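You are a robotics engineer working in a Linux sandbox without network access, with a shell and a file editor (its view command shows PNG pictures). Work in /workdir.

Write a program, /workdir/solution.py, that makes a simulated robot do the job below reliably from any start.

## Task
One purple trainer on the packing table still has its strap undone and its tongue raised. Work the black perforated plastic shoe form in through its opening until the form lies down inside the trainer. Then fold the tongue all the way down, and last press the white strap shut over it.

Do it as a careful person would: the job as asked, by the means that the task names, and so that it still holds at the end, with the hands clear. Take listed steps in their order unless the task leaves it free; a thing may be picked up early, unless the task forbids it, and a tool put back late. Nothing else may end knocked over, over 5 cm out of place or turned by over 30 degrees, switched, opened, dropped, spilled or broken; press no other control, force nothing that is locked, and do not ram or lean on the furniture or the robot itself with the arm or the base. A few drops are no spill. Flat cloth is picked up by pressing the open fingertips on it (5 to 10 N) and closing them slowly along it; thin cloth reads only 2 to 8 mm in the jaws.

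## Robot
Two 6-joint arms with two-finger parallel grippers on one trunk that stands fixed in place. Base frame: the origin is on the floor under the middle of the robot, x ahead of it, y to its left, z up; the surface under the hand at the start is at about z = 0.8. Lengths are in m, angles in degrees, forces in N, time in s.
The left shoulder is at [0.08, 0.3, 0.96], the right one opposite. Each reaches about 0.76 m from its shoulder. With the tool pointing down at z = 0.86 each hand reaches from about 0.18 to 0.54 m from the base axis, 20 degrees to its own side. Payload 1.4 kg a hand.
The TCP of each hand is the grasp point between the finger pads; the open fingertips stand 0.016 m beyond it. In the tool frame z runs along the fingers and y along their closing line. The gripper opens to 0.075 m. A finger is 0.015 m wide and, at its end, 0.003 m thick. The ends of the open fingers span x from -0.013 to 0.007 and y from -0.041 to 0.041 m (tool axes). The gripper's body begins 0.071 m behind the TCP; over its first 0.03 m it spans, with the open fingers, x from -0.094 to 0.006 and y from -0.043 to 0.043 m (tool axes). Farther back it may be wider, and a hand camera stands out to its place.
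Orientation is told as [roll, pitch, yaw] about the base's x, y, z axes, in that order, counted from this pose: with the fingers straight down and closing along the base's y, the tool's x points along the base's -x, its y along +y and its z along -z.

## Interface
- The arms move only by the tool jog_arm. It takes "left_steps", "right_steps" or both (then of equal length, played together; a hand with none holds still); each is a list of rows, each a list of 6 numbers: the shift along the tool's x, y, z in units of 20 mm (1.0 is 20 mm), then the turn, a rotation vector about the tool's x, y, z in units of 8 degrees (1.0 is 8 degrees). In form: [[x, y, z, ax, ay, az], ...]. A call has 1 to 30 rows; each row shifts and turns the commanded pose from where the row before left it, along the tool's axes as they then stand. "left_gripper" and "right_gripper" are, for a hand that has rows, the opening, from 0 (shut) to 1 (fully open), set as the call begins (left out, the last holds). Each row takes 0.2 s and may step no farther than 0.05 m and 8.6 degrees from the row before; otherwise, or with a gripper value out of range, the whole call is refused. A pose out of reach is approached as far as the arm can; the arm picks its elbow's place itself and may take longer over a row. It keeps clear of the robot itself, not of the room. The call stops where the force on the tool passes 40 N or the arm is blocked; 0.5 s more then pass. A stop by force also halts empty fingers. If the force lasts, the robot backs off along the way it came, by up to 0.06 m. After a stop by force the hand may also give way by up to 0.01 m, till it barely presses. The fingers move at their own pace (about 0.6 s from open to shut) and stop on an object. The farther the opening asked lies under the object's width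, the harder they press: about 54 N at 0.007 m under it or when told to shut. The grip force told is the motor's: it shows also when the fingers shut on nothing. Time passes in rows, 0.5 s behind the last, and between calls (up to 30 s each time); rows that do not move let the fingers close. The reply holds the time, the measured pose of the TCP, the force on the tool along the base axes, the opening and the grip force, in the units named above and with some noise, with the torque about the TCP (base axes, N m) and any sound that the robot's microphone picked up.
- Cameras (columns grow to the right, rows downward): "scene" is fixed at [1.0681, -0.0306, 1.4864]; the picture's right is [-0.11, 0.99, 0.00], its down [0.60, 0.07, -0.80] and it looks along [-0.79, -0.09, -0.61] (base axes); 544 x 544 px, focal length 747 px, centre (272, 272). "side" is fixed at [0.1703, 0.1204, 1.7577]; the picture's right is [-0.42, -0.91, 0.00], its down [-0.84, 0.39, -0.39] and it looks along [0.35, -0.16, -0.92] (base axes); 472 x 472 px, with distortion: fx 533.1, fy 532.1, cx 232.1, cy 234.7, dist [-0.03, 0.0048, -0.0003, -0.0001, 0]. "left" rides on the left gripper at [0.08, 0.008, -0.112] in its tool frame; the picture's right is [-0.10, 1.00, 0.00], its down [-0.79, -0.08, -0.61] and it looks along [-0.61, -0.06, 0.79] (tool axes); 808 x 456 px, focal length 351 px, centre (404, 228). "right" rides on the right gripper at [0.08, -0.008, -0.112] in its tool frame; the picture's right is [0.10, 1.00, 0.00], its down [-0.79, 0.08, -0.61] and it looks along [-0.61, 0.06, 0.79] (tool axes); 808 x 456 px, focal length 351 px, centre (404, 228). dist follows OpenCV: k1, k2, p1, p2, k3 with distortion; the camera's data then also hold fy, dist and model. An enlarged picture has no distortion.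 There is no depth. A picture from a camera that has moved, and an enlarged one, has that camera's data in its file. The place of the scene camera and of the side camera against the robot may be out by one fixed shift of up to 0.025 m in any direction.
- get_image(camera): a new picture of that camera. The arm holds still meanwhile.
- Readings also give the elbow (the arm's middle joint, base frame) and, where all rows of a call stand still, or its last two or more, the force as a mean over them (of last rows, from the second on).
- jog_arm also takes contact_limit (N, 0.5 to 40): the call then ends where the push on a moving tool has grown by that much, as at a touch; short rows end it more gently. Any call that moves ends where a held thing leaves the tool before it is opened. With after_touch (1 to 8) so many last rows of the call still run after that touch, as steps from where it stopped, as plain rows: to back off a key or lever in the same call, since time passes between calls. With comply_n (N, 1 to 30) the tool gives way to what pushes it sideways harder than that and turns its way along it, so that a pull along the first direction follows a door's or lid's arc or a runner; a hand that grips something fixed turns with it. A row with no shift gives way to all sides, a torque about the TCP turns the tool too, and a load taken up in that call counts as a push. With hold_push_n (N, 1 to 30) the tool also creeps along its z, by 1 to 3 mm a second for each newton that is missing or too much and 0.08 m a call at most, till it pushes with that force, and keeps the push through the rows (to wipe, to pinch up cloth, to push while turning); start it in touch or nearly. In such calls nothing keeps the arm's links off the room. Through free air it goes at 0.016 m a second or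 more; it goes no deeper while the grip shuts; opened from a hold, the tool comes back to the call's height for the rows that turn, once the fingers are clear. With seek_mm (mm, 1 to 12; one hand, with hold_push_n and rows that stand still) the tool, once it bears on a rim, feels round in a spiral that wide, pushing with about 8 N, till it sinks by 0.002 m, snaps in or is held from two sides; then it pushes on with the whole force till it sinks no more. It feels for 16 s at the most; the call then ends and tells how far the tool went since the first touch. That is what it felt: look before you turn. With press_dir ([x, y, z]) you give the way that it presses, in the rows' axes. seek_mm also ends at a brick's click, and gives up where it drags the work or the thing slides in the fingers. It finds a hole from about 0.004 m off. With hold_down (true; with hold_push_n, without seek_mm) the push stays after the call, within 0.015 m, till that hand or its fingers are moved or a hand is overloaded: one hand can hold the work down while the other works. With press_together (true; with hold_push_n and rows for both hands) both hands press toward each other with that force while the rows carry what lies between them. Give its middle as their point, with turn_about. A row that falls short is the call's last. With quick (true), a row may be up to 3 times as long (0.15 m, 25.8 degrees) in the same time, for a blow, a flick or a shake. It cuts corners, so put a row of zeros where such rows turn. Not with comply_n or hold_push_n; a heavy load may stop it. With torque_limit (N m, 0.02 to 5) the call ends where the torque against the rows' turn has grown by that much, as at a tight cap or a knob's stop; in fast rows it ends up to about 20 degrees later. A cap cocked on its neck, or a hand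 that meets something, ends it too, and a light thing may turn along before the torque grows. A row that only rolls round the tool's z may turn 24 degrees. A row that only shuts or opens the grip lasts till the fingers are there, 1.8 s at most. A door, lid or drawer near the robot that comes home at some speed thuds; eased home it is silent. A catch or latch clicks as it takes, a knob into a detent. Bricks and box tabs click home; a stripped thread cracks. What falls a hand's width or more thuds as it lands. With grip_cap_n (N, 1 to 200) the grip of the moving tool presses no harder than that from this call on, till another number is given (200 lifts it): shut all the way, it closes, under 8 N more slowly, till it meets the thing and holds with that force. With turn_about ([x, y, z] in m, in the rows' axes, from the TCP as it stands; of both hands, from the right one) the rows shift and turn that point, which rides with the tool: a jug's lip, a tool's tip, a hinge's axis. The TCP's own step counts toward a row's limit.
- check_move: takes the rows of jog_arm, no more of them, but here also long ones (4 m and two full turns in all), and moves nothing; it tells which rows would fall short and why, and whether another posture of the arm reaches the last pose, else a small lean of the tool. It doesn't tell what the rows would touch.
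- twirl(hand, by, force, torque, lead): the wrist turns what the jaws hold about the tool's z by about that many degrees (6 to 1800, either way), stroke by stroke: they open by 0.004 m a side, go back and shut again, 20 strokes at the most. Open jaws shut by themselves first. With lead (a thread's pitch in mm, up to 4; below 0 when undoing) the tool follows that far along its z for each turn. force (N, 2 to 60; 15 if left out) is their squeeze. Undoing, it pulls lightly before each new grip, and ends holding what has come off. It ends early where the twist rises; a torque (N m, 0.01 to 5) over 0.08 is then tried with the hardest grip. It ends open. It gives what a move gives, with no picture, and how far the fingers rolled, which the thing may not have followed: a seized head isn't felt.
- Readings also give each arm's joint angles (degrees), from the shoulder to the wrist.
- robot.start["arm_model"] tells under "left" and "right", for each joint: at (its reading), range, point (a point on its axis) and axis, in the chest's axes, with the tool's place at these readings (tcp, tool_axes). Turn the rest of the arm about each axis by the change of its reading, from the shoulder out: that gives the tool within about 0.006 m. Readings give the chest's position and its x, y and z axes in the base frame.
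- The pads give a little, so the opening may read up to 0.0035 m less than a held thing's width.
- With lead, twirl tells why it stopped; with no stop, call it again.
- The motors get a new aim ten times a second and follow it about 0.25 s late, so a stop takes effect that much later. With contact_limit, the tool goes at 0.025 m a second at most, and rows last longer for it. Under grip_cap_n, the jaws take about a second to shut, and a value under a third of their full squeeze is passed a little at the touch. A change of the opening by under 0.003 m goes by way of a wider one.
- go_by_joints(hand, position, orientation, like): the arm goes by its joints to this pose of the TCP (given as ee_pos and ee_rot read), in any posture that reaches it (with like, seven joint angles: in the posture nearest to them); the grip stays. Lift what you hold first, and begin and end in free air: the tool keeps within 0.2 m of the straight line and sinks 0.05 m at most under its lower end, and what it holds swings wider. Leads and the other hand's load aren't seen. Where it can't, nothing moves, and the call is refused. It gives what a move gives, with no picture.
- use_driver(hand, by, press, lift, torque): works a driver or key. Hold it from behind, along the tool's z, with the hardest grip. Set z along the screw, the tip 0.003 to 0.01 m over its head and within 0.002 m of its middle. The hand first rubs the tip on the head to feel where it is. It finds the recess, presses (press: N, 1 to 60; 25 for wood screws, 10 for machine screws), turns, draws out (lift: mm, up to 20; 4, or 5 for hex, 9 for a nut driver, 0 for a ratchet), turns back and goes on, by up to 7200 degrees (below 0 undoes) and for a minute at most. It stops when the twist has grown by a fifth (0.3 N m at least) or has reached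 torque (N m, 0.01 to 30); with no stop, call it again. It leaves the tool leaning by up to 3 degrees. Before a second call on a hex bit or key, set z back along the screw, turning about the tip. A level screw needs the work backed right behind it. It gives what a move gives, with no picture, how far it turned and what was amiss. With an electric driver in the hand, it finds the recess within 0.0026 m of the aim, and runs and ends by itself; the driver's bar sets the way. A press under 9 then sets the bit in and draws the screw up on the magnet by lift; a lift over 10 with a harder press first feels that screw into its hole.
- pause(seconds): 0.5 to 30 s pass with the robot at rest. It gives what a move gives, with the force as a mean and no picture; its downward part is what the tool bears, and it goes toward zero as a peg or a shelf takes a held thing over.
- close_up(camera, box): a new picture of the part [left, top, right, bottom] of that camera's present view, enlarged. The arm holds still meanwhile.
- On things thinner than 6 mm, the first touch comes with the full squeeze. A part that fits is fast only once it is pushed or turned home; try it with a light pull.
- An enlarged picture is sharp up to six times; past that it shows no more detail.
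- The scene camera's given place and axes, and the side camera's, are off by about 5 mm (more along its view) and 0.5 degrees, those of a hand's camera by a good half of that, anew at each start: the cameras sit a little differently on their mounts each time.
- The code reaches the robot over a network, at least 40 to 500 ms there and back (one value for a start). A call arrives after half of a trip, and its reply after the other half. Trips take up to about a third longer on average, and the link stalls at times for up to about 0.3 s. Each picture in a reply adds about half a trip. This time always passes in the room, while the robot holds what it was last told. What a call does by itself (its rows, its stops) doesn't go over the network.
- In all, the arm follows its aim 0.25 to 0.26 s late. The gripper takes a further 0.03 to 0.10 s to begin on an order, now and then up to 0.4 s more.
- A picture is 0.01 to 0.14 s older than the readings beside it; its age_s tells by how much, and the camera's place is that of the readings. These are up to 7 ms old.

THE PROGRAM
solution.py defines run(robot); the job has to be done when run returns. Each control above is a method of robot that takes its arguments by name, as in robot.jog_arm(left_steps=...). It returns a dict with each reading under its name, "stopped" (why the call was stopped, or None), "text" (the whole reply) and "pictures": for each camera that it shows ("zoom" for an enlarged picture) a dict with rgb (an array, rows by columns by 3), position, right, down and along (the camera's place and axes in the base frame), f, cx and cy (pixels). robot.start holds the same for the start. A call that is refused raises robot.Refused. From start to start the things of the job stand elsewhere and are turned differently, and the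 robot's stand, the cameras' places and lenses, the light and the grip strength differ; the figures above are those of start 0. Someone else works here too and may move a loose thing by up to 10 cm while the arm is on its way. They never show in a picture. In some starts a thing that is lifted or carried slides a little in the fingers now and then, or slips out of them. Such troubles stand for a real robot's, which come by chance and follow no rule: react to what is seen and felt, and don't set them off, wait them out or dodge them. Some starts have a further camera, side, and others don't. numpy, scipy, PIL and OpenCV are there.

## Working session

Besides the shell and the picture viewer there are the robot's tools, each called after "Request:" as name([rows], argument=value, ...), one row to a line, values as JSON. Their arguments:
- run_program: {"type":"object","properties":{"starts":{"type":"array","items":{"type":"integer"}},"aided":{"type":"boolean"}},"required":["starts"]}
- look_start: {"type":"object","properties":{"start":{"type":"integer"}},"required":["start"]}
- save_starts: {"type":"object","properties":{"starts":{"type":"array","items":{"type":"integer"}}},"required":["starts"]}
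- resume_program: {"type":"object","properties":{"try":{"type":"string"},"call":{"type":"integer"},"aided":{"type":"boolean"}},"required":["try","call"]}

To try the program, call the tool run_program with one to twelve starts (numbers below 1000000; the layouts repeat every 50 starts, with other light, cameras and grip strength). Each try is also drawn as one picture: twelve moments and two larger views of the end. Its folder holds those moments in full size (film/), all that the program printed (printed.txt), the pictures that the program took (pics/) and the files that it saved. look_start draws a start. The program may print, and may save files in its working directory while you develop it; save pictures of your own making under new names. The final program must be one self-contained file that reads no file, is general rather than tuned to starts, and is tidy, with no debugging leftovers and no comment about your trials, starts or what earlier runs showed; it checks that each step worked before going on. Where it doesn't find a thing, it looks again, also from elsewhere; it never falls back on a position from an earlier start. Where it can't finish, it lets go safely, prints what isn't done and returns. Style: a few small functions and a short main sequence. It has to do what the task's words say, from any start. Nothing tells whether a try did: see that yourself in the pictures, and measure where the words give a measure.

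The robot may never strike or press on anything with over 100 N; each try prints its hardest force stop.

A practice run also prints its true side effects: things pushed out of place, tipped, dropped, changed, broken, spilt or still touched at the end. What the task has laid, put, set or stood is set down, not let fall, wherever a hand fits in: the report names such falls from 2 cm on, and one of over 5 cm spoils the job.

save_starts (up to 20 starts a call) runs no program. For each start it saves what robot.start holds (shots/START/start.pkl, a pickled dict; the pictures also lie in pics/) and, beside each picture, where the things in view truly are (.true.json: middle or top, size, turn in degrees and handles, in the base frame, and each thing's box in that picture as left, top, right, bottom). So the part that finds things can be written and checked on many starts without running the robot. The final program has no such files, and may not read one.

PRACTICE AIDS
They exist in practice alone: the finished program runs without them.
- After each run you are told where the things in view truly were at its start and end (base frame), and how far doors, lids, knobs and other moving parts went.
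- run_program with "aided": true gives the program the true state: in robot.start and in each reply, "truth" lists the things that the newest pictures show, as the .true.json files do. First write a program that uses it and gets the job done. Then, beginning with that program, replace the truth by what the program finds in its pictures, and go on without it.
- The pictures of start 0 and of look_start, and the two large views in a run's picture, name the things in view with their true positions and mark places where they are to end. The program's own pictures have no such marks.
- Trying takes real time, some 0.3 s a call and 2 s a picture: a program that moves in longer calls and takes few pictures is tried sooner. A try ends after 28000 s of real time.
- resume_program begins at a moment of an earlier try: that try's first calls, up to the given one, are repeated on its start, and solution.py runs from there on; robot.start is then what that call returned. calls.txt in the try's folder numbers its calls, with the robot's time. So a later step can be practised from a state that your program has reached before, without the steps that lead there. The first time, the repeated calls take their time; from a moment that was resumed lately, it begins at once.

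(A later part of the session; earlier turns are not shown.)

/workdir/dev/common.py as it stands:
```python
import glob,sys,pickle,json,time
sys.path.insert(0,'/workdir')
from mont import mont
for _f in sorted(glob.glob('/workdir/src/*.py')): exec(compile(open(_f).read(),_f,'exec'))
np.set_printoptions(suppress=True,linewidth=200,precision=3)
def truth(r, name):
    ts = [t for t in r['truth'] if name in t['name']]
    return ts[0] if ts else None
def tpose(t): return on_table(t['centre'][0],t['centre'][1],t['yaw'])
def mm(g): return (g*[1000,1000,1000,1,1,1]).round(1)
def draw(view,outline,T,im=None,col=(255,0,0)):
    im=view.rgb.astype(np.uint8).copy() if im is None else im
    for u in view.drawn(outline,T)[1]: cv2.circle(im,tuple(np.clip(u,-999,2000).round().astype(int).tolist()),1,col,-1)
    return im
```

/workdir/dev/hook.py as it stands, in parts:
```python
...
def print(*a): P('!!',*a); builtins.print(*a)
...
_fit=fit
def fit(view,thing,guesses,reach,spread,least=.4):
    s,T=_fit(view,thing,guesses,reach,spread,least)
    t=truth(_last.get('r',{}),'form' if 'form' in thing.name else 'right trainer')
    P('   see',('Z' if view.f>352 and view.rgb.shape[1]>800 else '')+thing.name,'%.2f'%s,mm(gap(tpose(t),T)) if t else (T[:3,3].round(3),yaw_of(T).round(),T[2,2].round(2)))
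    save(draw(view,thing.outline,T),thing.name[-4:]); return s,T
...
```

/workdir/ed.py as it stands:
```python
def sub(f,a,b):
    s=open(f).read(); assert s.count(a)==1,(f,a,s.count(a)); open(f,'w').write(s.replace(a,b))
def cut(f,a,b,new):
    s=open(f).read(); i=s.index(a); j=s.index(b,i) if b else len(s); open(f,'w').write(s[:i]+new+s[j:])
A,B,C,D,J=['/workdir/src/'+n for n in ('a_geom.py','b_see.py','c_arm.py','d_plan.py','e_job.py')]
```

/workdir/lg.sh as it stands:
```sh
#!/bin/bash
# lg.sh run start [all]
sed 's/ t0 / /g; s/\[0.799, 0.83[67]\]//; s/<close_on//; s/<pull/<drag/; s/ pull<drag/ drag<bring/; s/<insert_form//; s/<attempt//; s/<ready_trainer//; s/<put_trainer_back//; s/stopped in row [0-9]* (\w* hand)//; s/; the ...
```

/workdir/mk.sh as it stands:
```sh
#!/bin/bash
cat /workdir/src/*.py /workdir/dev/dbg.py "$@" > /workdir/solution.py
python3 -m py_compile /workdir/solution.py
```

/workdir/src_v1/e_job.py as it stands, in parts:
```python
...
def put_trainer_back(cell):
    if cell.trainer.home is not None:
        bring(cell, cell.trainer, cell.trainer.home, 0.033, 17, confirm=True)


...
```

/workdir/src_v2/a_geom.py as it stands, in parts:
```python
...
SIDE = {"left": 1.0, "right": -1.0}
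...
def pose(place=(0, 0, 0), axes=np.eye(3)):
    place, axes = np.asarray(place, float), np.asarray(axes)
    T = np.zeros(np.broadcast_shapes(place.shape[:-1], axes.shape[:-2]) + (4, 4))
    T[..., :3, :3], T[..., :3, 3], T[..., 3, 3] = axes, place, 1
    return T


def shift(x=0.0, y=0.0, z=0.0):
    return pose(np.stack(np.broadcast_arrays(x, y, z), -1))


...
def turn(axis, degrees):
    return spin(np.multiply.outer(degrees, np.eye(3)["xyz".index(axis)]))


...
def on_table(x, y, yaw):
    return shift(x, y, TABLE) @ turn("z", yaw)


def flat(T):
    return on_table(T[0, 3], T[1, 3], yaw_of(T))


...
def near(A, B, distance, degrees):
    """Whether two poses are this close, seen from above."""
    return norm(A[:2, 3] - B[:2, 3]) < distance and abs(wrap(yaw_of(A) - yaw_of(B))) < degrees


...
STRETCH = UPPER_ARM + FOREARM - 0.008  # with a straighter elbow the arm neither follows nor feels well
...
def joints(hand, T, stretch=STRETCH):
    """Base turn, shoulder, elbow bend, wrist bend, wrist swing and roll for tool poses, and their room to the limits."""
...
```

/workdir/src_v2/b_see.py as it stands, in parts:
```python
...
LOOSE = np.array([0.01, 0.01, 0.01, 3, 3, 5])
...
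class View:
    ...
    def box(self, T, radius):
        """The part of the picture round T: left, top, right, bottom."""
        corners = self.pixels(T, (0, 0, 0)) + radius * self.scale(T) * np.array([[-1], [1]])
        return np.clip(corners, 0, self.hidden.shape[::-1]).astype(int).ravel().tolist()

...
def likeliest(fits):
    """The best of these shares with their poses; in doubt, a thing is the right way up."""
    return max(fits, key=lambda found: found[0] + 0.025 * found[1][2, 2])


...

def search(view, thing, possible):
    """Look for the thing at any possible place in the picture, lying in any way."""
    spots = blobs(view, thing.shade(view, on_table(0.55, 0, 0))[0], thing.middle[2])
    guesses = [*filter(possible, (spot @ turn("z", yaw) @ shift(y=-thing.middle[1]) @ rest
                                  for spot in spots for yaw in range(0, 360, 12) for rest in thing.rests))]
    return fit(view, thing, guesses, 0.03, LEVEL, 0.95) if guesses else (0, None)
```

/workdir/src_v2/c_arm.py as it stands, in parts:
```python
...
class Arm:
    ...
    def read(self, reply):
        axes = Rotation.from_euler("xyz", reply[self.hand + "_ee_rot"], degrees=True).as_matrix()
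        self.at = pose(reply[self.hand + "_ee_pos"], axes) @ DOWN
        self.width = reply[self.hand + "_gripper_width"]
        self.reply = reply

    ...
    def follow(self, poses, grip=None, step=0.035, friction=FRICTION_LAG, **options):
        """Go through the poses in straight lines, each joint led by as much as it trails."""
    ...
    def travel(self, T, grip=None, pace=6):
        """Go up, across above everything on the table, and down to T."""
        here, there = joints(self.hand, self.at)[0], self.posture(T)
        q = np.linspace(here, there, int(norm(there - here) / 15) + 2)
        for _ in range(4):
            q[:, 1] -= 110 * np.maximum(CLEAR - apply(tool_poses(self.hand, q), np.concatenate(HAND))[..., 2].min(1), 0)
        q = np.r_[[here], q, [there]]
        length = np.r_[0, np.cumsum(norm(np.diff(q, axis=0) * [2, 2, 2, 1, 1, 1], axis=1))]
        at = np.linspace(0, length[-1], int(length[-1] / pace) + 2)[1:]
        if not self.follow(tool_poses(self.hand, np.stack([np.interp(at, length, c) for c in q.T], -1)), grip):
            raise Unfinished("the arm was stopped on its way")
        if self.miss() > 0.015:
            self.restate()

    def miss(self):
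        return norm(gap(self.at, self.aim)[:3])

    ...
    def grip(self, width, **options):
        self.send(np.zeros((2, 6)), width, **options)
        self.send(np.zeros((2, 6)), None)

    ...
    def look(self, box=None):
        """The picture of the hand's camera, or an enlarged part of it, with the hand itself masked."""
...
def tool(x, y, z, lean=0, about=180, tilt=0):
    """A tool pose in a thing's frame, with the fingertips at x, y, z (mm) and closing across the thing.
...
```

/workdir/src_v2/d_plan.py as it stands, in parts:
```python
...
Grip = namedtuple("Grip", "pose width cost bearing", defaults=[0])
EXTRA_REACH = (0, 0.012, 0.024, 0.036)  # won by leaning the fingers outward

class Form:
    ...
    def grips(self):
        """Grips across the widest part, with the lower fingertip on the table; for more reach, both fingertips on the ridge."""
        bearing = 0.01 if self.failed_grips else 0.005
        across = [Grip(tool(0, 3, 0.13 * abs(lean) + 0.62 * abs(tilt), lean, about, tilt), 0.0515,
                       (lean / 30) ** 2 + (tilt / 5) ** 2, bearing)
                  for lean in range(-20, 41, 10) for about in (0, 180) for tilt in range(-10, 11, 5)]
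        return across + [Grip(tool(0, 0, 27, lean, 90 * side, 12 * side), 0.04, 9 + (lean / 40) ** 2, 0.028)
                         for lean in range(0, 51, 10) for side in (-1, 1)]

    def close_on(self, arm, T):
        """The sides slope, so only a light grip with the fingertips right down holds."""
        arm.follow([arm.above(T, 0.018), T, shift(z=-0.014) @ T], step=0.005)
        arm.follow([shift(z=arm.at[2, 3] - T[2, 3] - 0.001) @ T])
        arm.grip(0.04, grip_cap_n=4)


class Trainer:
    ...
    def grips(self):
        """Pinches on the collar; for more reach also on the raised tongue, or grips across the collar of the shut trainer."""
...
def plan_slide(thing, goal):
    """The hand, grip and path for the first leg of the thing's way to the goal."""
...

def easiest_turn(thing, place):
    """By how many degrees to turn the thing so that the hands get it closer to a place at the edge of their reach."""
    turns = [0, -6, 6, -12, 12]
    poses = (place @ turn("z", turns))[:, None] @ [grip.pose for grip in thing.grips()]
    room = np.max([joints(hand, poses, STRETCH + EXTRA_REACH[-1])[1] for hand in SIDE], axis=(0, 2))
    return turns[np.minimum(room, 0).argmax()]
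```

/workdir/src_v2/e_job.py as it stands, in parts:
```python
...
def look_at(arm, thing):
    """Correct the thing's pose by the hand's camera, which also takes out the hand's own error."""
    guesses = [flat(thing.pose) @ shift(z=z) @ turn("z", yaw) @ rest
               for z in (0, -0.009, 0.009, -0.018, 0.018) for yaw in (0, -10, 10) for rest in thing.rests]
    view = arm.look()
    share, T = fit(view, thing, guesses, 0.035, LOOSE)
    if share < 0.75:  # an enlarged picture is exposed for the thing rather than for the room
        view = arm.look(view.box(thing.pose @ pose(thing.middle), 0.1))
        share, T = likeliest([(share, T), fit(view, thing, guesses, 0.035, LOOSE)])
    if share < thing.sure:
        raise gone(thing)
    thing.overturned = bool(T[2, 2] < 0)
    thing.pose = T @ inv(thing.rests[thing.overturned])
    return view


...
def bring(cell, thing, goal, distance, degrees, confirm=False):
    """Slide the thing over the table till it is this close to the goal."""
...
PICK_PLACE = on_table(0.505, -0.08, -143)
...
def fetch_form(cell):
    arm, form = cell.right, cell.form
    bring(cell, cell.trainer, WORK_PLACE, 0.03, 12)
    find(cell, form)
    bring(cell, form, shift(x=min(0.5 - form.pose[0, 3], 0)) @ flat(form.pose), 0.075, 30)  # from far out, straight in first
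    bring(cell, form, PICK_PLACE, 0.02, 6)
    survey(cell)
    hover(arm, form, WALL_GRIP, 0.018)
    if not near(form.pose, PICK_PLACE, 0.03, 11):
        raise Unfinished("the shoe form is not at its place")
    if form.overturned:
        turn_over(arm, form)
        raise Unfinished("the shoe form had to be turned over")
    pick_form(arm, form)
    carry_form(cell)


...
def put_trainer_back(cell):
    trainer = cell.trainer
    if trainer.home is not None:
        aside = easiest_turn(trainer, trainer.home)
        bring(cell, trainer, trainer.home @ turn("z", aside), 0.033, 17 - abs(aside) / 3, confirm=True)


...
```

View /tmp/m.png

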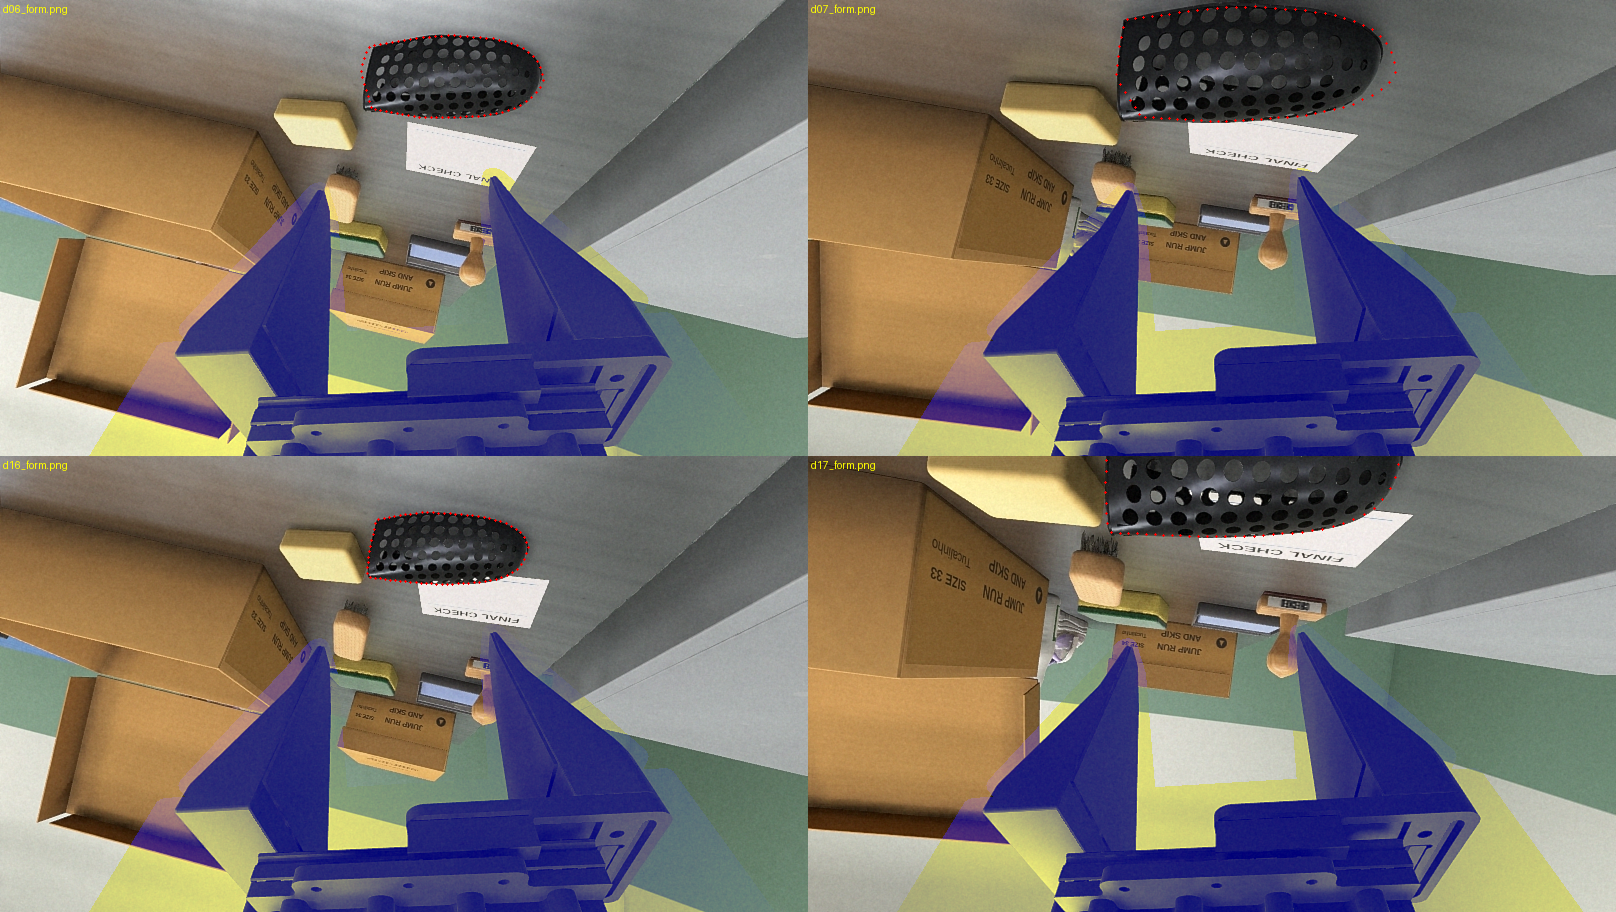

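```bash
cd /workdir && cat > e_.py <<'E'
from ed import *
sub(J,'''    guesses = [flat(thing.pose) @ shift(z=z) @ turn("z", yaw) @ rest
               for z in (0, -0.009, 0.009, -0.018, 0.018) for yaw in (0, -10, 10) for rest in thing.rests]
    view = arm.look()
    share, T = fit(view, thing, guesses, 0.035, LOOSE)
    if share < 0.75:  # an enlarged picture is exposed for the thing rather than for the room
        view = arm.look(view.box(thing.pose @ pose(thing.middle), 0.1))
        share, T = likeliest([(share, T), fit(view, thing, guesses, 0.035, LOOSE)])
''','''    view = arm.look()
    share, T = recognise(view, thing)
    if share < 0.75:  # an enlarged picture is exposed for the thing rather than for the room
        view = arm.look(view.box(thing.pose @ pose(thing.middle), 0.1))
        share, T = likeliest([(share, T), recognise(view, thing)])
''')
sub(B,'''def search(view''','''def recognise(view, thing):
    """Look for the thing about where it should be, lying in any way."""
    guesses = [flat(thing.pose) @ shift(z=z) @ turn("z", yaw) for z in (0, -0.009, 0.009, -0.018, 0.018) for yaw in (0, -10, 10)]
    return likeliest(fit(view, thing, guesses @ rest, 0.035, LOOSE) for rest in thing.rests)


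def search(view''')
sub(D,'''        arm.follow([shift(z=arm.at[2, 3] - T[2, 3] - 0.001) @ T])
        arm.grip(0.04, grip_cap_n=4)
''','''        touching = shift(z=arm.at[2, 3] - T[2, 3]) @ T
        for ease in (-0.001, 0.001, 0.003):  # fingers that rub on the table do not shut
            arm.follow([shift(z=ease) @ touching])
            arm.grip(0.04, grip_cap_n=4)
            if arm.width < 0.058:
                break
''')
s=open(D).read(); i=s.index('def easiest_turn'); open(D,'w').write(s[:i]+'''def within_reach(thing, place):
    """The place; or, at the edge of the hands' reach, the one close to it that they get the thing to best."""
    places = np.array([shift(x) @ place @ turn("z", yaw) for x in (0, -0.012) for yaw in (0, -6, 6, -12, 12)])
    poses = places[:, None] @ [grip.pose for grip in thing.grips()]
    room = np.max([joints(hand, poses, STRETCH + EXTRA_REACH[-1])[1] for hand in SIDE], axis=(0, 2))
    return places[np.minimum(room, 0).argmax()]


''')
sub(J,'''    trainer = cell.trainer
    if trainer.home is not None:
        aside = easiest_turn(trainer, trainer.home)
        bring(cell, trainer, trainer.home @ turn("z", aside), 0.033, 17 - abs(aside) / 3, confirm=True)
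''','''    if cell.trainer.home is not None:
        bring(cell, cell.trainer, within_reach(cell.trainer, cell.trainer.home), 0.033, 14, confirm=True)
''')
E
python3 e_.py && sed -i "s/^def fit(view,thing,guesses,reach,spread,least=.4):/def fit(view,thing,guesses,reach,spread,least=.4):/" dev/hook.py && ./mk.sh dev/hook.py; for s in 32 33 34 39; do ls runs/076_start$s/pics | grep png | sed 's/.png//; s/_left/l/; s/_right/r/' | tr '\n' ' '; echo; done
```

```text
000l 000r 000_scene 000_side 005_side 009r 014r 029_side 032l 033_zoom 036_side 040l 045l 066r 070r 074r 084r 086r 089r 090r 101r 112r 132r 136r 149r 152r 157r 168r 169_zoom 
000l 000r 000_scene 000_side 005_side 009r 014r 030_side 034l 037l 052l 057l 061_side 065l 070l 090r 094r 097r 106r 109r 111r 112r 123r 134r 153r 158r 170r 174r 175_zoom 179r 190r 191_zoom 
000l 000r 000_scene 000_side 005_side 009r 014r 026_side 030l 035l 052r 057r 061_side 065l 069l 083l 087l 107r 111r 115r 124r 126r 128r 129r 140r 151r 170r 174r 186r 190r 191_zoom 195r 206r 207_zoom 
000l 000r 000_scene 000_side 005_side 009r 014r 027r 032r 047_side 051l 054l 057_side 060l 063l 083r 084_zoom 088r 091r 100r 103r 105r 106r 117r 128r 147r 148_zoom 153r 154_zoom 166r 167_zoom 170r 174r 186r 190r 201r 
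```

Request:
run_program(starts=[36,86,136,80], aided=true)

```text
start 36: the program ran to its end; ended at 529 s after 262 calls; force stops 2, the hardest at 40 N; side effects: none; picture: runs/079_start36/film.png
truly, at the start (base frame, m): small shoe form middle [0.685, 0.215, 0.818], turned 9.0 degrees; small purple right trainer middle [0.513, -0.096, 0.852], turned -18.0 degrees; shoe tongue middle [0.524, -0.065, 0.903], turned to 75.0 degrees (shut 0.0, open 75.0); hook-and-loop strap middle [0.457, -0.075, 0.882], turned to 88.0 degrees (shut 0.0, open 88.0); inner side of the collar middle [0.476, -0.119, 0.871], turned to -0.0 degrees (shut 0.0, open 28.0); outer side of the collar middle [0.53, -0.137, 0.871], turned to -0.0 degrees (shut 0.0, open 28.0); strap end middle [0.438, -0.068, 0.936], turned to 70.4 degrees (shut 0.0, open 70.0); check card middle [0.78, 0.24, 0.8], turned -88.0 degrees; crepe rubber block middle [0.76, 0.11, 0.81], turned -78.0 degrees; outer side of the collar middle [0.815, -0.329, 0.871], turned to -0.0 degrees (shut 0.0, open 28.0); inner side of the collar middle [0.82, -0.385, 0.871], turned to -0.0 degrees (shut 0.0, open 28.0)
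truly, at the end (base frame, m): small shoe form middle [0.517, -0.117, 0.84], turned -24.0 degrees; small purple right trainer middle [0.517, -0.11, 0.852], turned -22.0 degrees; shoe tongue middle [0.516, -0.114, 0.879], turned to -0.0 degrees (shut 0.0, open 75.0); hook-and-loop strap middle [0.503, -0.101, 0.883], turned to -0.0 degrees (shut 0.0, open 88.0); inner side of the collar middle [0.479, -0.131, 0.871], turned to -0.0 degrees (shut 0.0, open 28.0)
truly, parts that move: shoe tongue turns from 0 (shut) to 75 (open) degrees: 75 at the start, -0 to 75 on the way, -0 at the end; hook-and-loop strap turns from 0 (shut) to 88 (open) degrees: 88 at the start, -0 to 88 on the way, -0 at the end; inner side of the collar turns from 0 (shut) to 28 (open) degrees: -0 at the start, -0 to 1.4 on the way, 1.4 at the end; outer side of the collar turns from 0 (shut) to 28 (open) degrees: -0 at the start, -0 to -0 on the way, -0 at the end; strap end turns from 0 (shut) to 70 (open) degrees: 70.4 at the start, 70.4 to 70.4 on the way, 70.4 at the end; outer side of the collar turns from 0 (shut) to 28 (open) degrees: -0 at the start, -0 to -0 on the way, -0 at the end; inner side of the collar turns from 0 (shut) to 28 (open) degrees: -0 at the start, -0 to -0 on the way, -0 at the end; inner side of the collar turns from 0 (shut) to 28 (open) degrees: -0 at the start, -0 to -0 on the way, -0 at the end
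insert_form: the shoe form is not where it was
insert_form: the shoe form is not where it was
insert_form: the fingers have missed the shoe form
insert_form: the shoe form is not where it was

start 86: the program ran to its end; ended at 446 s after 211 calls; force stops 0; side effects: none; picture: runs/079_start86/film.png
truly, at the start (base frame, m): small shoe form middle [0.685, 0.215, 0.818], turned 9.0 degrees; small purple right trainer middle [0.513, -0.096, 0.852], turned -18.0 degrees; shoe tongue middle [0.524, -0.065, 0.903], turned to 75.0 degrees (shut 0.0, open 75.0); hook-and-loop strap middle [0.457, -0.075, 0.882], turned to 88.0 degrees (shut 0.0, open 88.0); inner side of the collar middle [0.476, -0.119, 0.871], turned to -0.0 degrees (shut 0.0, open 28.0); outer side of the collar middle [0.53, -0.137, 0.871], turned to -0.0 degrees (shut 0.0, open 28.0); strap end middle [0.438, -0.068, 0.936], turned to 70.4 degrees (shut 0.0, open 70.0); check card middle [0.78, 0.24, 0.8], turned -88.0 degrees; crepe rubber block middle [0.76, 0.11, 0.81], turned -78.0 degrees; outer side of the collar middle [0.815, -0.329, 0.871], turned to -0.0 degrees (shut 0.0, open 28.0)
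truly, at the end (base frame, m): small shoe form middle [0.515, -0.098, 0.839], turned -23.0 degrees; small purple right trainer middle [0.51, -0.108, 0.852], turned -22.0 degrees; shoe tongue middle [0.509, -0.112, 0.879], turned to -0.0 degrees (shut 0.0, open 75.0); hook-and-loop strap middle [0.495, -0.099, 0.883], turned to -0.0 degrees (shut 0.0, open 88.0); inner side of the collar middle [0.472, -0.129, 0.871], turned to -0.0 degrees (shut 0.0, open 28.0); outer side of the collar middle [0.524, -0.15, 0.871], turned to -0.0 degrees (shut 0.0, open 28.0)
truly, parts that move: shoe tongue turns from 0 (shut) to 75 (open) degrees: 75 at the start, -0 to 75 on the way, -0 at the end; hook-and-loop strap turns from 0 (shut) to 88 (open) degrees: 88 at the start, -0 to 88 on the way, -0 at the end; inner side of the collar turns from 0 (shut) to 28 (open) degrees: -0 at the start, -0 to 13 on the way, -0 at the end; outer side of the collar turns from 0 (shut) to 28 (open) degrees: -0 at the start, -0 to -0 on the way, -0 at the end; strap end turns from 0 (shut) to 70 (open) degrees: 70.4 at the start, 70.4 to 70.4 on the way, 70.4 at the end; outer side of the collar turns from 0 (shut) to 28 (open) degrees: -0 at the start, -0 to -0 on the way, -0 at the end; shoe tongue turns from 0 (shut) to 75 (open) degrees: 75 at the start, 75 to 75 on the way, 75 at the end; strap end turns from 0 (shut) to 70 (open) degrees: 70.4 at the start, 70.4 to 70.4 on the way, 70.4 at the end
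insert_form: the shoe form is not where it was
insert_form: the shoe form is not where it was

start 136: the program ran to its end; ended at 418 s after 198 calls; force stops 0; side effects: none; picture: runs/079_start136/film.png
truly, at the start (base frame, m): small shoe form middle [0.685, 0.215, 0.818], turned 9.0 degrees; small purple right trainer middle [0.513, -0.096, 0.852], turned -18.0 degrees; shoe tongue middle [0.524, -0.065, 0.903], turned to 75.0 degrees (shut 0.0, open 75.0); hook-and-loop strap middle [0.457, -0.075, 0.882], turned to 88.0 degrees (shut 0.0, open 88.0); inner side of the collar middle [0.476, -0.119, 0.871], turned to -0.0 degrees (shut 0.0, open 28.0); outer side of the collar middle [0.53, -0.137, 0.871], turned to -0.0 degrees (shut 0.0, open 28.0); strap end middle [0.438, -0.068, 0.936], turned to 70.4 degrees (shut 0.0, open 70.0); check card middle [0.78, 0.24, 0.8], turned -88.0 degrees; crepe rubber block middle [0.76, 0.11, 0.81], turned -78.0 degrees
truly, at the end (base frame, m): small shoe form middle [0.513, -0.093, 0.84], turned -23.0 degrees; small purple right trainer middle [0.51, -0.104, 0.852], turned -20.0 degrees; shoe tongue middle [0.509, -0.108, 0.879], turned to -0.0 degrees (shut 0.0, open 75.0); hook-and-loop strap middle [0.494, -0.096, 0.883], turned to -0.0 degrees (shut 0.0, open 88.0); inner side of the collar middle [0.472, -0.126, 0.871], turned to -0.0 degrees (shut 0.0, open 28.0)
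truly, parts that move: shoe tongue turns from 0 (shut) to 75 (open) degrees: 75 at the start, -0 to 75 on the way, -0 at the end; hook-and-loop strap turns from 0 (shut) to 88 (open) degrees: 88 at the start, -0 to 88 on the way, -0 at the end; inner side of the collar turns from 0 (shut) to 28 (open) degrees: -0 at the start, -0 to 7.1 on the way, -0 at the end; outer side of the collar turns from 0 (shut) to 28 (open) degrees: -0 at the start, -0 to 3.8 on the way, -0 at the end; strap end turns from 0 (shut) to 70 (open) degrees: 70.4 at the start, -0 to 70.4 on the way, -0 at the end; top drawer slides from 0 (shut) to 415 (open) mm: 0 at the start, 0 to 0 on the way, 0 at the end; shoe tongue turns from 0 (shut) to 75 (open) degrees: 74.9 at the start, 74.9 to 74.9 on the way, 74.9 at the end; strap end turns from 0 (shut) to 70 (open) degrees: 70.4 at the start, 70.4 to 70.4 on the way, 70.4 at the end
insert_form: the shoe form is not where it was

start 80: the program ran to its end; ended at 489 s after 225 calls; force stops 0; side effects: none; picture: runs/079_start80/film.png
truly, at the start (base frame, m): small shoe form middle [0.506, -0.024, 0.818], turned 66.0 degrees; small purple right trainer middle [0.695, -0.18, 0.852], turned 17.0 degrees; shoe tongue middle [0.686, -0.148, 0.903], turned to 75.0 degrees (shut 0.0, open 75.0); hook-and-loop strap middle [0.637, -0.194, 0.882], turned to 88.0 degrees (shut 0.0, open 88.0); strap end middle [0.618, -0.2, 0.936], turned to 70.4 degrees (shut 0.0, open 70.0); inner side of the collar middle [0.679, -0.22, 0.871], turned to -0.0 degrees (shut 0.0, open 28.0); outer side of the collar middle [0.733, -0.203, 0.871], turned to -0.0 degrees (shut 0.0, open 28.0); check card middle [0.78, 0.19, 0.8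], turned -88.0 degrees; outer side of the collar middle [0.815, -0.379, 0.871], turned to -0.0 degrees (shut 0.0, open 28.0); crepe rubber block middle [0.76, 0.06, 0.81], turned -78.0 degrees; inner side of the collar middle [0.82, -0.435, 0.871], turned to -0.0 degrees (shut 0.0, open 28.0)
truly, at the end (base frame, m): small shoe form middle [0.68, -0.184, 0.84], turned 21.0 degrees; small purple right trainer middle [0.682, -0.192, 0.852], turned 22.0 degrees; shoe tongue middle [0.684, -0.196, 0.879], turned to 0.0 degrees (shut 0.0, open 75.0); hook-and-loop strap middle [0.665, -0.196, 0.883], turned to -0.0 degrees (shut 0.0, open 88.0)
truly, parts that move: shoe tongue turns from 0 (shut) to 75 (open) degrees: 75 at the start, 0 to 75 on the way, 0 at the end; hook-and-loop strap turns from 0 (shut) to 88 (open) degrees: 88 at the start, -0 to 88 on the way, -0 at the end; strap end turns from 0 (shut) to 70 (open) degrees: 70.4 at the start, 70.4 to 70.4 on the way, 70.4 at the end; inner side of the collar turns from 0 (shut) to 28 (open) degrees: -0 at the start, -0 to -0 on the way, -0 at the end; outer side of the collar turns from 0 (shut) to 28 (open) degrees: -0 at the start, -0 to -0 on the way, -0 at the end; outer side of the collar turns from 0 (shut) to 28 (open) degrees: -0 at the start, -0 to -0 on the way, -0 at the end; inner side of the collar turns from 0 (shut) to 28 (open) degrees: -0 at the start, -0 to -0 on the way, -0 at the end; shoe tongue turns from 0 (shut) to 75 (open) degrees: 75 at the start, 75 to 75 on the way, 75 at the end
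insert_form: the trainer is not where it was
insert_form: the shoe form is not at its place
```

```bash
cd /workdir && cat > fl.sh <<'E'
#!/bin/bash
# form part of the log
./lg.sh $1 $2 | sed -n '/see form/,$p' | sed '/survey/,$d' | sed 's/shoe \[[^]]*\] [-0-9]* //; s/drag<bring/db/; s/close_on/co/; s/insert_form: //; s/see form/see/; s/ form \[/ [/' | head -${3:-100}
E
chmod +x fl.sh; ./fl.sh 079 36 62; echo; ./fl.sh 079 86 32; echo; ./fl.sh 079 136 22
```

```text
 see 1.00 [-9.3 -13 -0.3 -0 0 0.9]
plan left w .04 cost 10 to [0.5 .202] 10.0
 see 1.00 [8 -3.5 5.4 0.9 -0 1.5]
 see .81 [0.2 -3.4 25.9 -26.8 176.6 -16.3]
 see .91 [4.7 -2.1 5.3 0.9 -0 2.2]
69s l co<drag [7.4 -0.8 20.1] w70 F3 | [-156 -550 18] y-167 
70s l co<drag [2.7 -1.6 2 ] w70 F-1 | [-153 -549 18] y-167 
75s l grip<drag [0.5 -0.7 2.5] w40 F1 | [-154 -548 18] y-168 
78s l db [2.3 -0.1 3.3] w40 F-2 | [-140 -538 18] y-167 
81s l grip<db [4.2 -8.6 6.5] w70 F1 | 
plan left w .0515 cost 1.1 to [.51 .05] -41.0
 see .12 [-177.8 16.7 16.2 0 -0 -10.2]
 see .13 [-179.1 35.1 16.9 15.1 -177.5 17.1]
 see Zform .04 [-177.7 32.8 8.7 0 0 -0.2]
 see Zform .08 [-191.6 27.8 35.9 -45.8 172.3 -17.1]
!! the form is not where it was
 see 1.00 [-8.9 -13.7 -0.3 -0 0 0.6]
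plan left w .04 cost 10 to [0.5 .19] 11.0
 see .99 [8 -4.5 4.9 0.9 0.4 1 ]
 see .81 [0.4 -4.7 25.5 -29.2 176.5 -16 ]
 see .94 [5.2 -1.3 5.2 0.9 0.4 1.8]
118s l co<drag [8.1 -1.3 20.2] w70 F4 | [-147 -537 18] y-167 
118s l co<drag [1.3 -2.1 3.9] w70 F1 | [-146 -537 18] y-167 
123s l grip<drag [1.6 -1.2 4 ] w40 F1 | 
126s l db [3.8 -0.2 1.6] w40 F-2 | [-133 -529 18] y-167 
130s l grip<db [6 -8.9 4.7] w70 F0 | 
plan left w .0515 cost 1.1 to [.51 .05] -41.0
 see .14 [-168.4 13.1 6.9 0.1 -0 -9.5]
 see .16 [-169.1 33.1 8.3 16.8 -177.5 17.1]
 see Zform .08 [-169.6 20.4 10.8 -0.1 0 -9.2]
 see Zform .09 [-176 25.3 43.8 16.6 -177.5 17 ]
!! the form is not where it was
 see 1.00 [-9.1 -13.7 -0.3 -0 0 0.4]
plan left w .04 cost 9.6 to [0.5 .181] 10.0
 see .99 [8 -4.9 3.9 0.9 -0.2 1 ]
 see .82 [1.5 -4.3 22.6 -28.3 175.6 -16.5]
 see .84 [6 -3.5 4 1 -0.2 1.8]
166s l co<drag [7.4 -0.8 19.1] w70 F6 | [-139 -528 18] y-167 
166s l co<drag [0.3 1.8 0.5] w70 F-0 | [-139 -528 18] y-166 
171s l grip<drag [1.6 0.7 1.7] w40 F2 | [-142 -524 18] y-165 
173s l db [0 0 0] w40 F1 : the force on the tool passed its limit a | [-141 -518 18] y-166 
175s l grip<db [2.1 -8.3 3.8] w70 F0 | 
plan left w .0515 cost 4.4 to [0.5 .181] 10.0
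 see 1.00 [4.5 -1.1 2.7 0.3 -1.2 0.6]
 see .92 [2.2 0.4 13.1 -29.1 176.1 -18.2]
 see 1.00 [3.3 -1.4 1.5 0.2 -1.3 -0 ]
195s l grip<drag [0.1 -2.5 10.9] w40 F-0 | [-150 -518 18] y-167 
197s l grip<db [-0.9 -2 7.9] w74 F0 | 
!! the fingers have missed the form
plan left w .04 cost 10.6 to [0.5 .183] 11.0
 see 1.00 [7.6 -4.5 5.3 0.6 0 1.1]
 see .82 [2 -3.6 23 -28.6 175.4 -16.4]
217s l grip<drag [-0.5 0.1 4 ] w40 F-2 | 
223s l grip<db [0.5 -5 4.4] w70 F-2 | 
plan left w .0515 cost 1.1 to [.51 .05] -41.0
 see .14 [-191.8 17.2 7 0.1 -0.1 -9.9]
 see .13 [-191.9 29.1 8.5 16.8 -177.5 17.1]
 see Zform .02 [-193.8 28.9 17 0 0 0.8]
 see Zform .09 [-204.2 33.4 45.8 -47 171.9 -17.2]
!! the form is not where it was
 see 1.00 [-9 -13.3 -0.3 -0 0 0.6]
plan left w .04 cost 10.6 to [0.5 .17] 11.0

 see .93 [7.8 16.9 -0.2 -0 0 0.9]
plan left w .04 cost 10 to [0.5 .232] 10.0
 see 1.00 [8.5 -5 5.3 -0.1 -0.1 0.9]
 see .82 [0.2 -4.2 26.5 27.2 -176.9 16.9]
 see .94 [4.1 -2.7 5.2 -0.1 -0.1 1.1]
72s l co<drag [8.2 -0.1 20.7] w70 F4 | [-141 -552 18] y-166 
72s l co<drag [0.8 -0.8 1.5] w70 F-1 | [-140 -552 18] y-165 
77s l grip<drag [1.3 -1.9 1.7] w40 F0 | [-143 -548 18] y-166 
81s l db [4.3 0.5 4 ] w40 F-2 | [-151 -547 18] y-166 
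84s l grip<db [6.2 -7.9 7.6] w70 F0 | 
plan left w .0515 cost 1.1 to [.51 .05] -41.0
 see .02 [-201.4 43.3 8.7 -0 0 -9.2]
 see .09 [-213.6 58.7 45.4 -43.8 172.7 -17.2]
 see Zform .00 [-196 40.2 18 0 0 -9.3]
 see Zform .10 [-213.7 58 45.4 -43.8 172.7 -17.2]
!! the form is not where it was
 see .93 [8.1 16.1 -0.2 -0 0 0.7]
plan left w .04 cost 10 to [0.5 .224] 10.0
 see .99 [7.7 -5.5 7.1 0.2 0.1 1.2]
 see .85 [0.9 -4.8 26.5 -27.2 176.7 -16.7]
 see .89 [5.1 -4 7.4 0.2 0.1 1.7]
120s l co<drag [11.6 0.6 18 ] w70 F4 | [-157 -547 18] y-166 
125s l grip<drag [0.8 0.5 5.8] w40 F-1 | 
129s l db [-0.7 -0.3 0.5] w40 F-2 | [-166 -547 18] y-166 
131s l grip<db [0.7 -3.1 3.2] w70 F-1 | 
plan left w .0515 cost 1.1 to [.51 .05] -36.0
 see .12 [-223.9 41 17.3 -0 0 -9.2]
 see .11 [-223.7 53.2 16.8 13.4 -177.7 17.1]
 see Zform .00 [-216.6 37.3 18 0 0 -9.4]
 see Zform .10 [-233.6 52.9 45 -43.5 172.8 -17.2]
!! the form is not where it was
 see .93 [7.8 16.7 -0.2 -0 -0 0.6]

 see .93 [-12.1 7.3 -0.2 -0 0 0.9]
plan left w .04 cost 10 to [0.5 .222] 10.0
 see .99 [3.5 -4.5 6.5 0.6 0.1 1.1]
 see .83 [-4.1 -3.8 26.9 -27.1 177.1 -16.4]
67s l reach<drag [1.5 0.5 4.5] w70 F2 | [-140 -549 18] y-167 [0.8 .836]
68s l reach<drag [-1.1 -0.4 -3.1] w70 F2 | [-90 -581 18] y-171 
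 see .19 [50.5 -46.6 6.1 0.6 0.1 0 ]
!! the form is not where it was
 see .97 [-12.8 6.4 -0.2 -0 -0 0.9]
plan left w .0515 cost 4 to [0.5 .26] 6.0
 see .97 [4 -3.5 3.2 -0.4 -0.3 -0.3]
 see .84 [2.2 -1.3 13.5 10.3 -177.7 15.8]
 see .92 [2.4 -3.4 3.6 -0.4 -0.3 -0.2]
99s l grip<drag [0.3 -0.4 4.4] w49 F1 | [-92 -581 19] y-171 t2 [.799 .838]
102s l db [15.2 -1.6 11.6] w45 F1 | [25 -577 21] y-169 t7 [.799 .843]
102s l db [14 -1.9 11.6] w45 F1 | [41 -577 21] y-169 t7 [.799 .843]
105s l grip<db [15.8 -3 12.3] w75 F-1 | [44 -575 18] y-171 
plan left w .0515 cost 1.1 to [.51 .05] -38.0
 see .99 [2 -0.4 3.5 -0.1 -0.8 -0.9]
 see .75 [2.3 -1.5 4.3 -13.5 178.8 -14.4]
 see .94 [1 -0.2 3.4 -0.1 -0.8 -0.9]
128s l grip<drag [1 -0.5 2.2] w50 F2 | [42 -575 18] y-172 t1 
```

```bash
cd /workdir && grep -h RESTATE runs/0[5-7]*/log.txt | head -12; grep -h 'refus\|Refus' runs/0[5-7]*/log.txt | head; python3 - <<'E'
import glob,re,numpy as np
v=[]
for f in glob.glob('/workdir/runs/0[67]*/log.txt'):
    for l in open(f):
        m=re.search(r'travel<\S* \[([^\]]*)\]',l)
        if m: v.append(np.linalg.norm([float(x) for x in m.group(1).split()]))
print(len(v),np.percentile(v,[50,90,99,100]))
E
./fl.sh 079 36 | sed -n '62,100p'; grep -l 'w 0.04 ' runs/0[5-7]*/log.txt
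```

```text
RESTATE [16.7  0.8  3.2 -0.2 -3.5  0.5] [14.7 -0.3 -0.2 -0.1 -2.9  0.2]
RESTATE [-17.5   6.  -32.9  -0.2  -4.6  -1.1] [-1.2  0.2 -0.8  0.1 -0.6 -0.1]
RESTATE [-18.7   4.  -24.9  -1.1  -2.6   0.9] [-0.6 -0.2 -1.5  0.1 -0.1 -0. ]
RESTATE [-16.    0.6 -13.3  -0.4  -3.8   0.4] [-0.8  0.3 -1.1 -0.  -0.3 -0.1]
RESTATE [-18.    0.2 -18.7  -0.2  -3.2   1. ] [-1.   0.3 -1.3 -0.1 -0.4 -0.2]
57 [3.08868904 5.25048421 6.47298044 6.81835757]
plan left w .04 cost 10.6 to [0.5 .17] 11.0
 see .97 [7.7 -4.7 5.4 0.8 0.2 1.4]
 see .76 [2.6 -2.4 22.7 -23.4 175.6 -20.7]
261s l co<drag [2.5 2.8 1.6] w70 F-2 | [-149 -518 18] y-168 
266s l grip<drag [1.5 0.4 3 ] w40 F-1 | [-149 -517 18] y-169 
270s l db [16.9 -6.7 24 ] w40 F0 | [31 -489 18] y-166 
270s l db [13 -5.3 18.4] w40 F-0 | [50 -485 18] y-164 
273s l grip<db [14.5 -5.5 20.2] w70 F-0 | [51 -485 18] y-164 
plan left w .0515 cost 1.1 to [.51 .05] -41.0
 see .88 [5.8 -6.2 0.7 -1.7 -1 -0.9]
 see .79 [6.2 -8.2 0.7 -37.6 175.2 -15.5]
 see .88 [3.7 -6.9 0.9 -1.7 -1.1 -0.9]
296s l grip<drag [-5 -0.9 2.8] w51 F2 | [53 -483 19] y-163 t1 [.799 .838]
300s l db [0.2 -8 16 ] w48 F3 | [15 -378 19] y143 t3 [.799 .839]
301s l db [1.1 -14.6 15.8] w49 F4 | [14 -379 19] y143 t3 [.799 .839]
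304s l grip<db [0.5 -15.8 16.9] w75 F0 | [14 -378 18] y143 
plan left w .0515 cost 1 to [.505 -.08 ] -143.0
 see 1.00 [3 -4.2 -0.8 0.3 -0.6 -0.2]
 see .75 [2.8 -4.3 6.5 -117.8 -134.9 12.2]
 see .83 [1.7 -1.7 -0.2 0.3 -0.6 -0.1]
327s l grip<drag [-0.2 -0.9 6.7] w49 F2 | [13 -378 18] y143 
334s l db [2.9 -1.1 13.1] w49 F1 | [11 -254 18] y41 
337s l grip<db [3.9 -0.6 13.9] w75 F-0 | 
RESTATE [-16 0.6 -13.3 -0.4 -3.8 0.4] [-0.8 0.3 -1.1 -0 -0.3 -0.1]
runs/077_start36/log.txt
runs/079_start136/log.txt
runs/079_start36/log.txt
runs/079_start86/log.txt
```

```bash
cd /workdir && ./lg.sh 079 80 | sed 's/ form \[.*//' | head -24;  ./lg.sh 079 80 | grep -B12 'not at its' | sed 's/shoe \[[^]]*\] [-0-9]* //'
```

```text
 see trainer .82 [1.6 11.9 -0.2 0 -0 -0.6]
plan right w .011 cost 9.6 to [.561 -.231] 16.0
22s r travel<hover [-0 0.2 2.9] w41 F-5 | shoe [.695 -.18] 17
 see trainer .65 [-2 -4 -1.6 -0.7 0.4 -0.1]
 see Ztrainer .61 [-0.2 -4.6 -2.4 -0.9 0.1 -0.4]
 see trainer .52 [0.4 -5.4 -1.5 -0.8 0.4 -0.7]
34s r grip<drag [1.3 -0.7 2.1] w17 F1 | shoe [.694 -.18] 12
35s r drag<bring [0 0 0] w3 F-1 : the held thing left the tool| shoe [.673 -.187 .859] -12 t5
39s r grip<drag<bring [0.2 -0.1 0.5] w41 F-0 | shoe [.674 -.188] -12
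plan right w .011 cost 9.6 to [.547 -.239] 16.0
 see trainer .40 [-14 -22.2 -6.3 -1.7 -1.3 17.1]
 see Ztrainer .42 [-20.6 -20.9 -1.7 -1.2 -0.1 17.4]
!! insert_form: the trainer is not where it was
 see trainer .84 [0.7 9.9 0 -0 0.1 0.4]
plan right w .011 cost 4 to [.52 -.25] -6.0
 see trainer .87 [1.6 -2.3 -2.5 -0.5 0.3 -0.4]
77s r grip<drag [1.2 0.1 7.8] w7 F1 | 
81s r drag<bring [-1.1 2.7 -0.5] w7 F1 | shoe [.518 -.245] -5
84s r grip<drag<bring [6.7 2.9 5.9] w41 F-0 | shoe [.518 -.246] -6
plan right w .011 cost 0.3 to [.505 -.33 ] 178.0
 see trainer .88 [-0.8 2.3 -1.8 -0.4 0.6 0.4]
 see trainer .66 [0.5 -2.7 -1.4 -0.4 0.8 -0.8]
108s r grip<drag [1.5 0.8 -5.4] w6 F2 | shoe [.513 -.246] -3
117s r drag<bring [1.1 5.6 0.1] w6 F2 | shoe [.513 -.324] -178
 see form .73 [-2.3 -17.5 10.5 -90.7 -152.7 -16.8]
 see form .83 [7.4 -6.1 8.8 -0.1 -0 0.3]
187s l grip<drag [1.5 -0.6 7.2] w48 F2 | form [-35 -406 18] y-37 
193s l drag<bring [8 -2.5 21.1] w40 F3 | form [-7 -275 18] y31 
195s l drag<bring [0 0 0] w41 F0 : the held thing left the tool| form [-6 -276 18] y33 
197s l grip<drag<bring [0 0.1 -0.1] w75 F-1 | 
220s r grip<survey<survey [-3.1 4.1 -3.9] w75 F0 | 
 see trainer .77 [-2.6 -2.7 -1.2 -0 0.8 0.7]
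rgb purple [111 102 148] .21
colour purple
 see form .91 [2.4 -0.4 4 -0.3 0.5 -0.1]
 see form .84 [3 -2.5 11.2 105.5 -144.5 -16.4]
!! insert_form: the form is not at its place
```

```bash
cd /workdir && cat > e_.py <<'E'
from ed import *
sub(D,'''        """Grips across the widest part, with the lower fingertip on the table; for more reach, both fingertips on the ridge."""
''','''        """Grips across the widest part, with the lower fingertip on the table; far out, both fingertips hooked over the ridge."""
''')
sub(D,'''        return across + [Grip(tool(0, 0, 27, lean, 90 * side, 12 * side), 0.04, 9 + (lean / 40) ** 2, 0.028)
                         for lean in range(0, 51, 10) for side in (-1, 1)]
''','''        hooks = [Grip(tool(-20 * side, 0, 26, lean, 90 * side, 12 * side), 0.04, 4 + ((lean - 30) / 20) ** 2, 0.02)
                 for lean in range(20, 51, 5) for side in (-1, 1)]
        return across + hooks if self.pose[0, 3] > FAR_OUT else across
''')
sub(D,'''EXTRA_REACH = (0''','''FAR_OUT = 0.575
EXTRA_REACH = (0''')
sub(J,'''    bring(cell, form, shift(x=min(0.5 - form.pose[0, 3], 0)) @ flat(form.pose), 0.075, 30)  # from far out, straight in first
''','''    if form.pose[0, 3] > FAR_OUT:
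        bring(cell, form, shift(x=0.5 - form.pose[0, 3]) @ flat(form.pose), FAR_OUT - 0.5, 30)
''')
sub(C,'self.miss() > 0.015:','self.miss() > 0.008:')
E
python3 e_.py; cat > dev/t23.py <<'E'
exec(open('dev/common.py').read())
def seq(t,a):
    t.pose=a; s=''
    for b,tol in ((shift(x=min(0,.5-a[0,3]))@a,(.075,30)),(PICK_PLACE,(.02,6))):
      for k in range(5):
        if near(t.pose,b,*tol): break
        try: h,G,path=plan_slide(t,b)
        except Unfinished: return s+'X'
        cost=G.cost; room=joints(h,t.pose@G.pose)[1]
        s+=('H' if G.width==.04 else h[0])+('%d'%min(9,cost) if cost>=2 else '')+('(%d)'%room if room<0 else ''); t.pose=path[-1]
      s+='.'
    return s[:-1]
f=Form()
for x,y in ((.57,0),(.57,.3),(.6,0),(.6,.1),(.61,.26),(.63,0),(.64,.1),(.64,.24),(.67,.02),(.68,.1),(.685,.215),(.72,.2)):
    print('%.2f %5.2f'%(x,y),''.join(' %-10s'%seq(f,on_table(x,y,yaw)) for yaw in range(-180,180,30)))
E
python3 dev/t23.py
```

```text
0.57  0.00  .l2        .l         .l         .l         .rl        .rl        .r2l       .l2l2      .r2l       .rl        .rl        .rl       
0.57  0.30  .l2        .l         .l         .l         .l         .l2        .ll        .ll        .ll        .ll        .ll        .ll       
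0.60  0.00  H4.l       l.l        l.r        l.l        r.l        r.rl       H4.ll      l.ll       l.ll       l.rl       r.rl       r.l2      
0.60  0.10  H4.l       l.l        l.l        l.l        l.l        H4.l2      H4.ll      l.ll       l.ll       l.ll       l.rl       H4.l2     
0.61  0.26  l4.l       l.l        l.l        l.l        l.l        l.l2       l4.ll      l.ll       l.ll       l.ll       l.ll       l.ll      
0.63  0.00  H4.l       H5.l       l.r        l5.l       r.l        H5.rl      H4.ll      H4.ll      l.ll       l5.rl      r.rl       H4.l2     
0.64  0.10  H4.l       l2.l       l.l        l.l        l5.l       H4.l2      H4.ll      l.ll       l.ll       l.ll       l2.rl      H4.l2     
0.64  0.24  H4.l       l.l        l.l        l.l        l.l        H4.l2      H4.ll      l.ll       l.ll       l.ll       l.ll       H4.ll     
0.67  0.02  H5(-11).l  H5(-17).l  l5(-15).r  l5(-13).l  X          H5(-2).rl  H5.ll      H5(-13).ll l(-12).ll  l5(-8).rl  H5.rl      H5.l2     
0.68  0.10  H5.l       l5(-6).l   l(-1).l    l2.l       l5(-13).l  H5.l2      H4.ll      H5.ll      l2.ll      l5.ll      H5.rl      H4.l2     
0.69  0.21  H4.l       l5.l       l.l        l.l        l5.l       H5.l2      H4.ll      H4.ll      l.ll       l.ll       l2.ll      H4.ll     
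0.72  0.20  H5(-2).l   X          l5(-9).l   l(-15).l   l5(-18).l  H5(-19).l2 H5.ll      H5.ll      l5(-3).ll  l(-9).ll   l5(-14).ll H5.ll     
```

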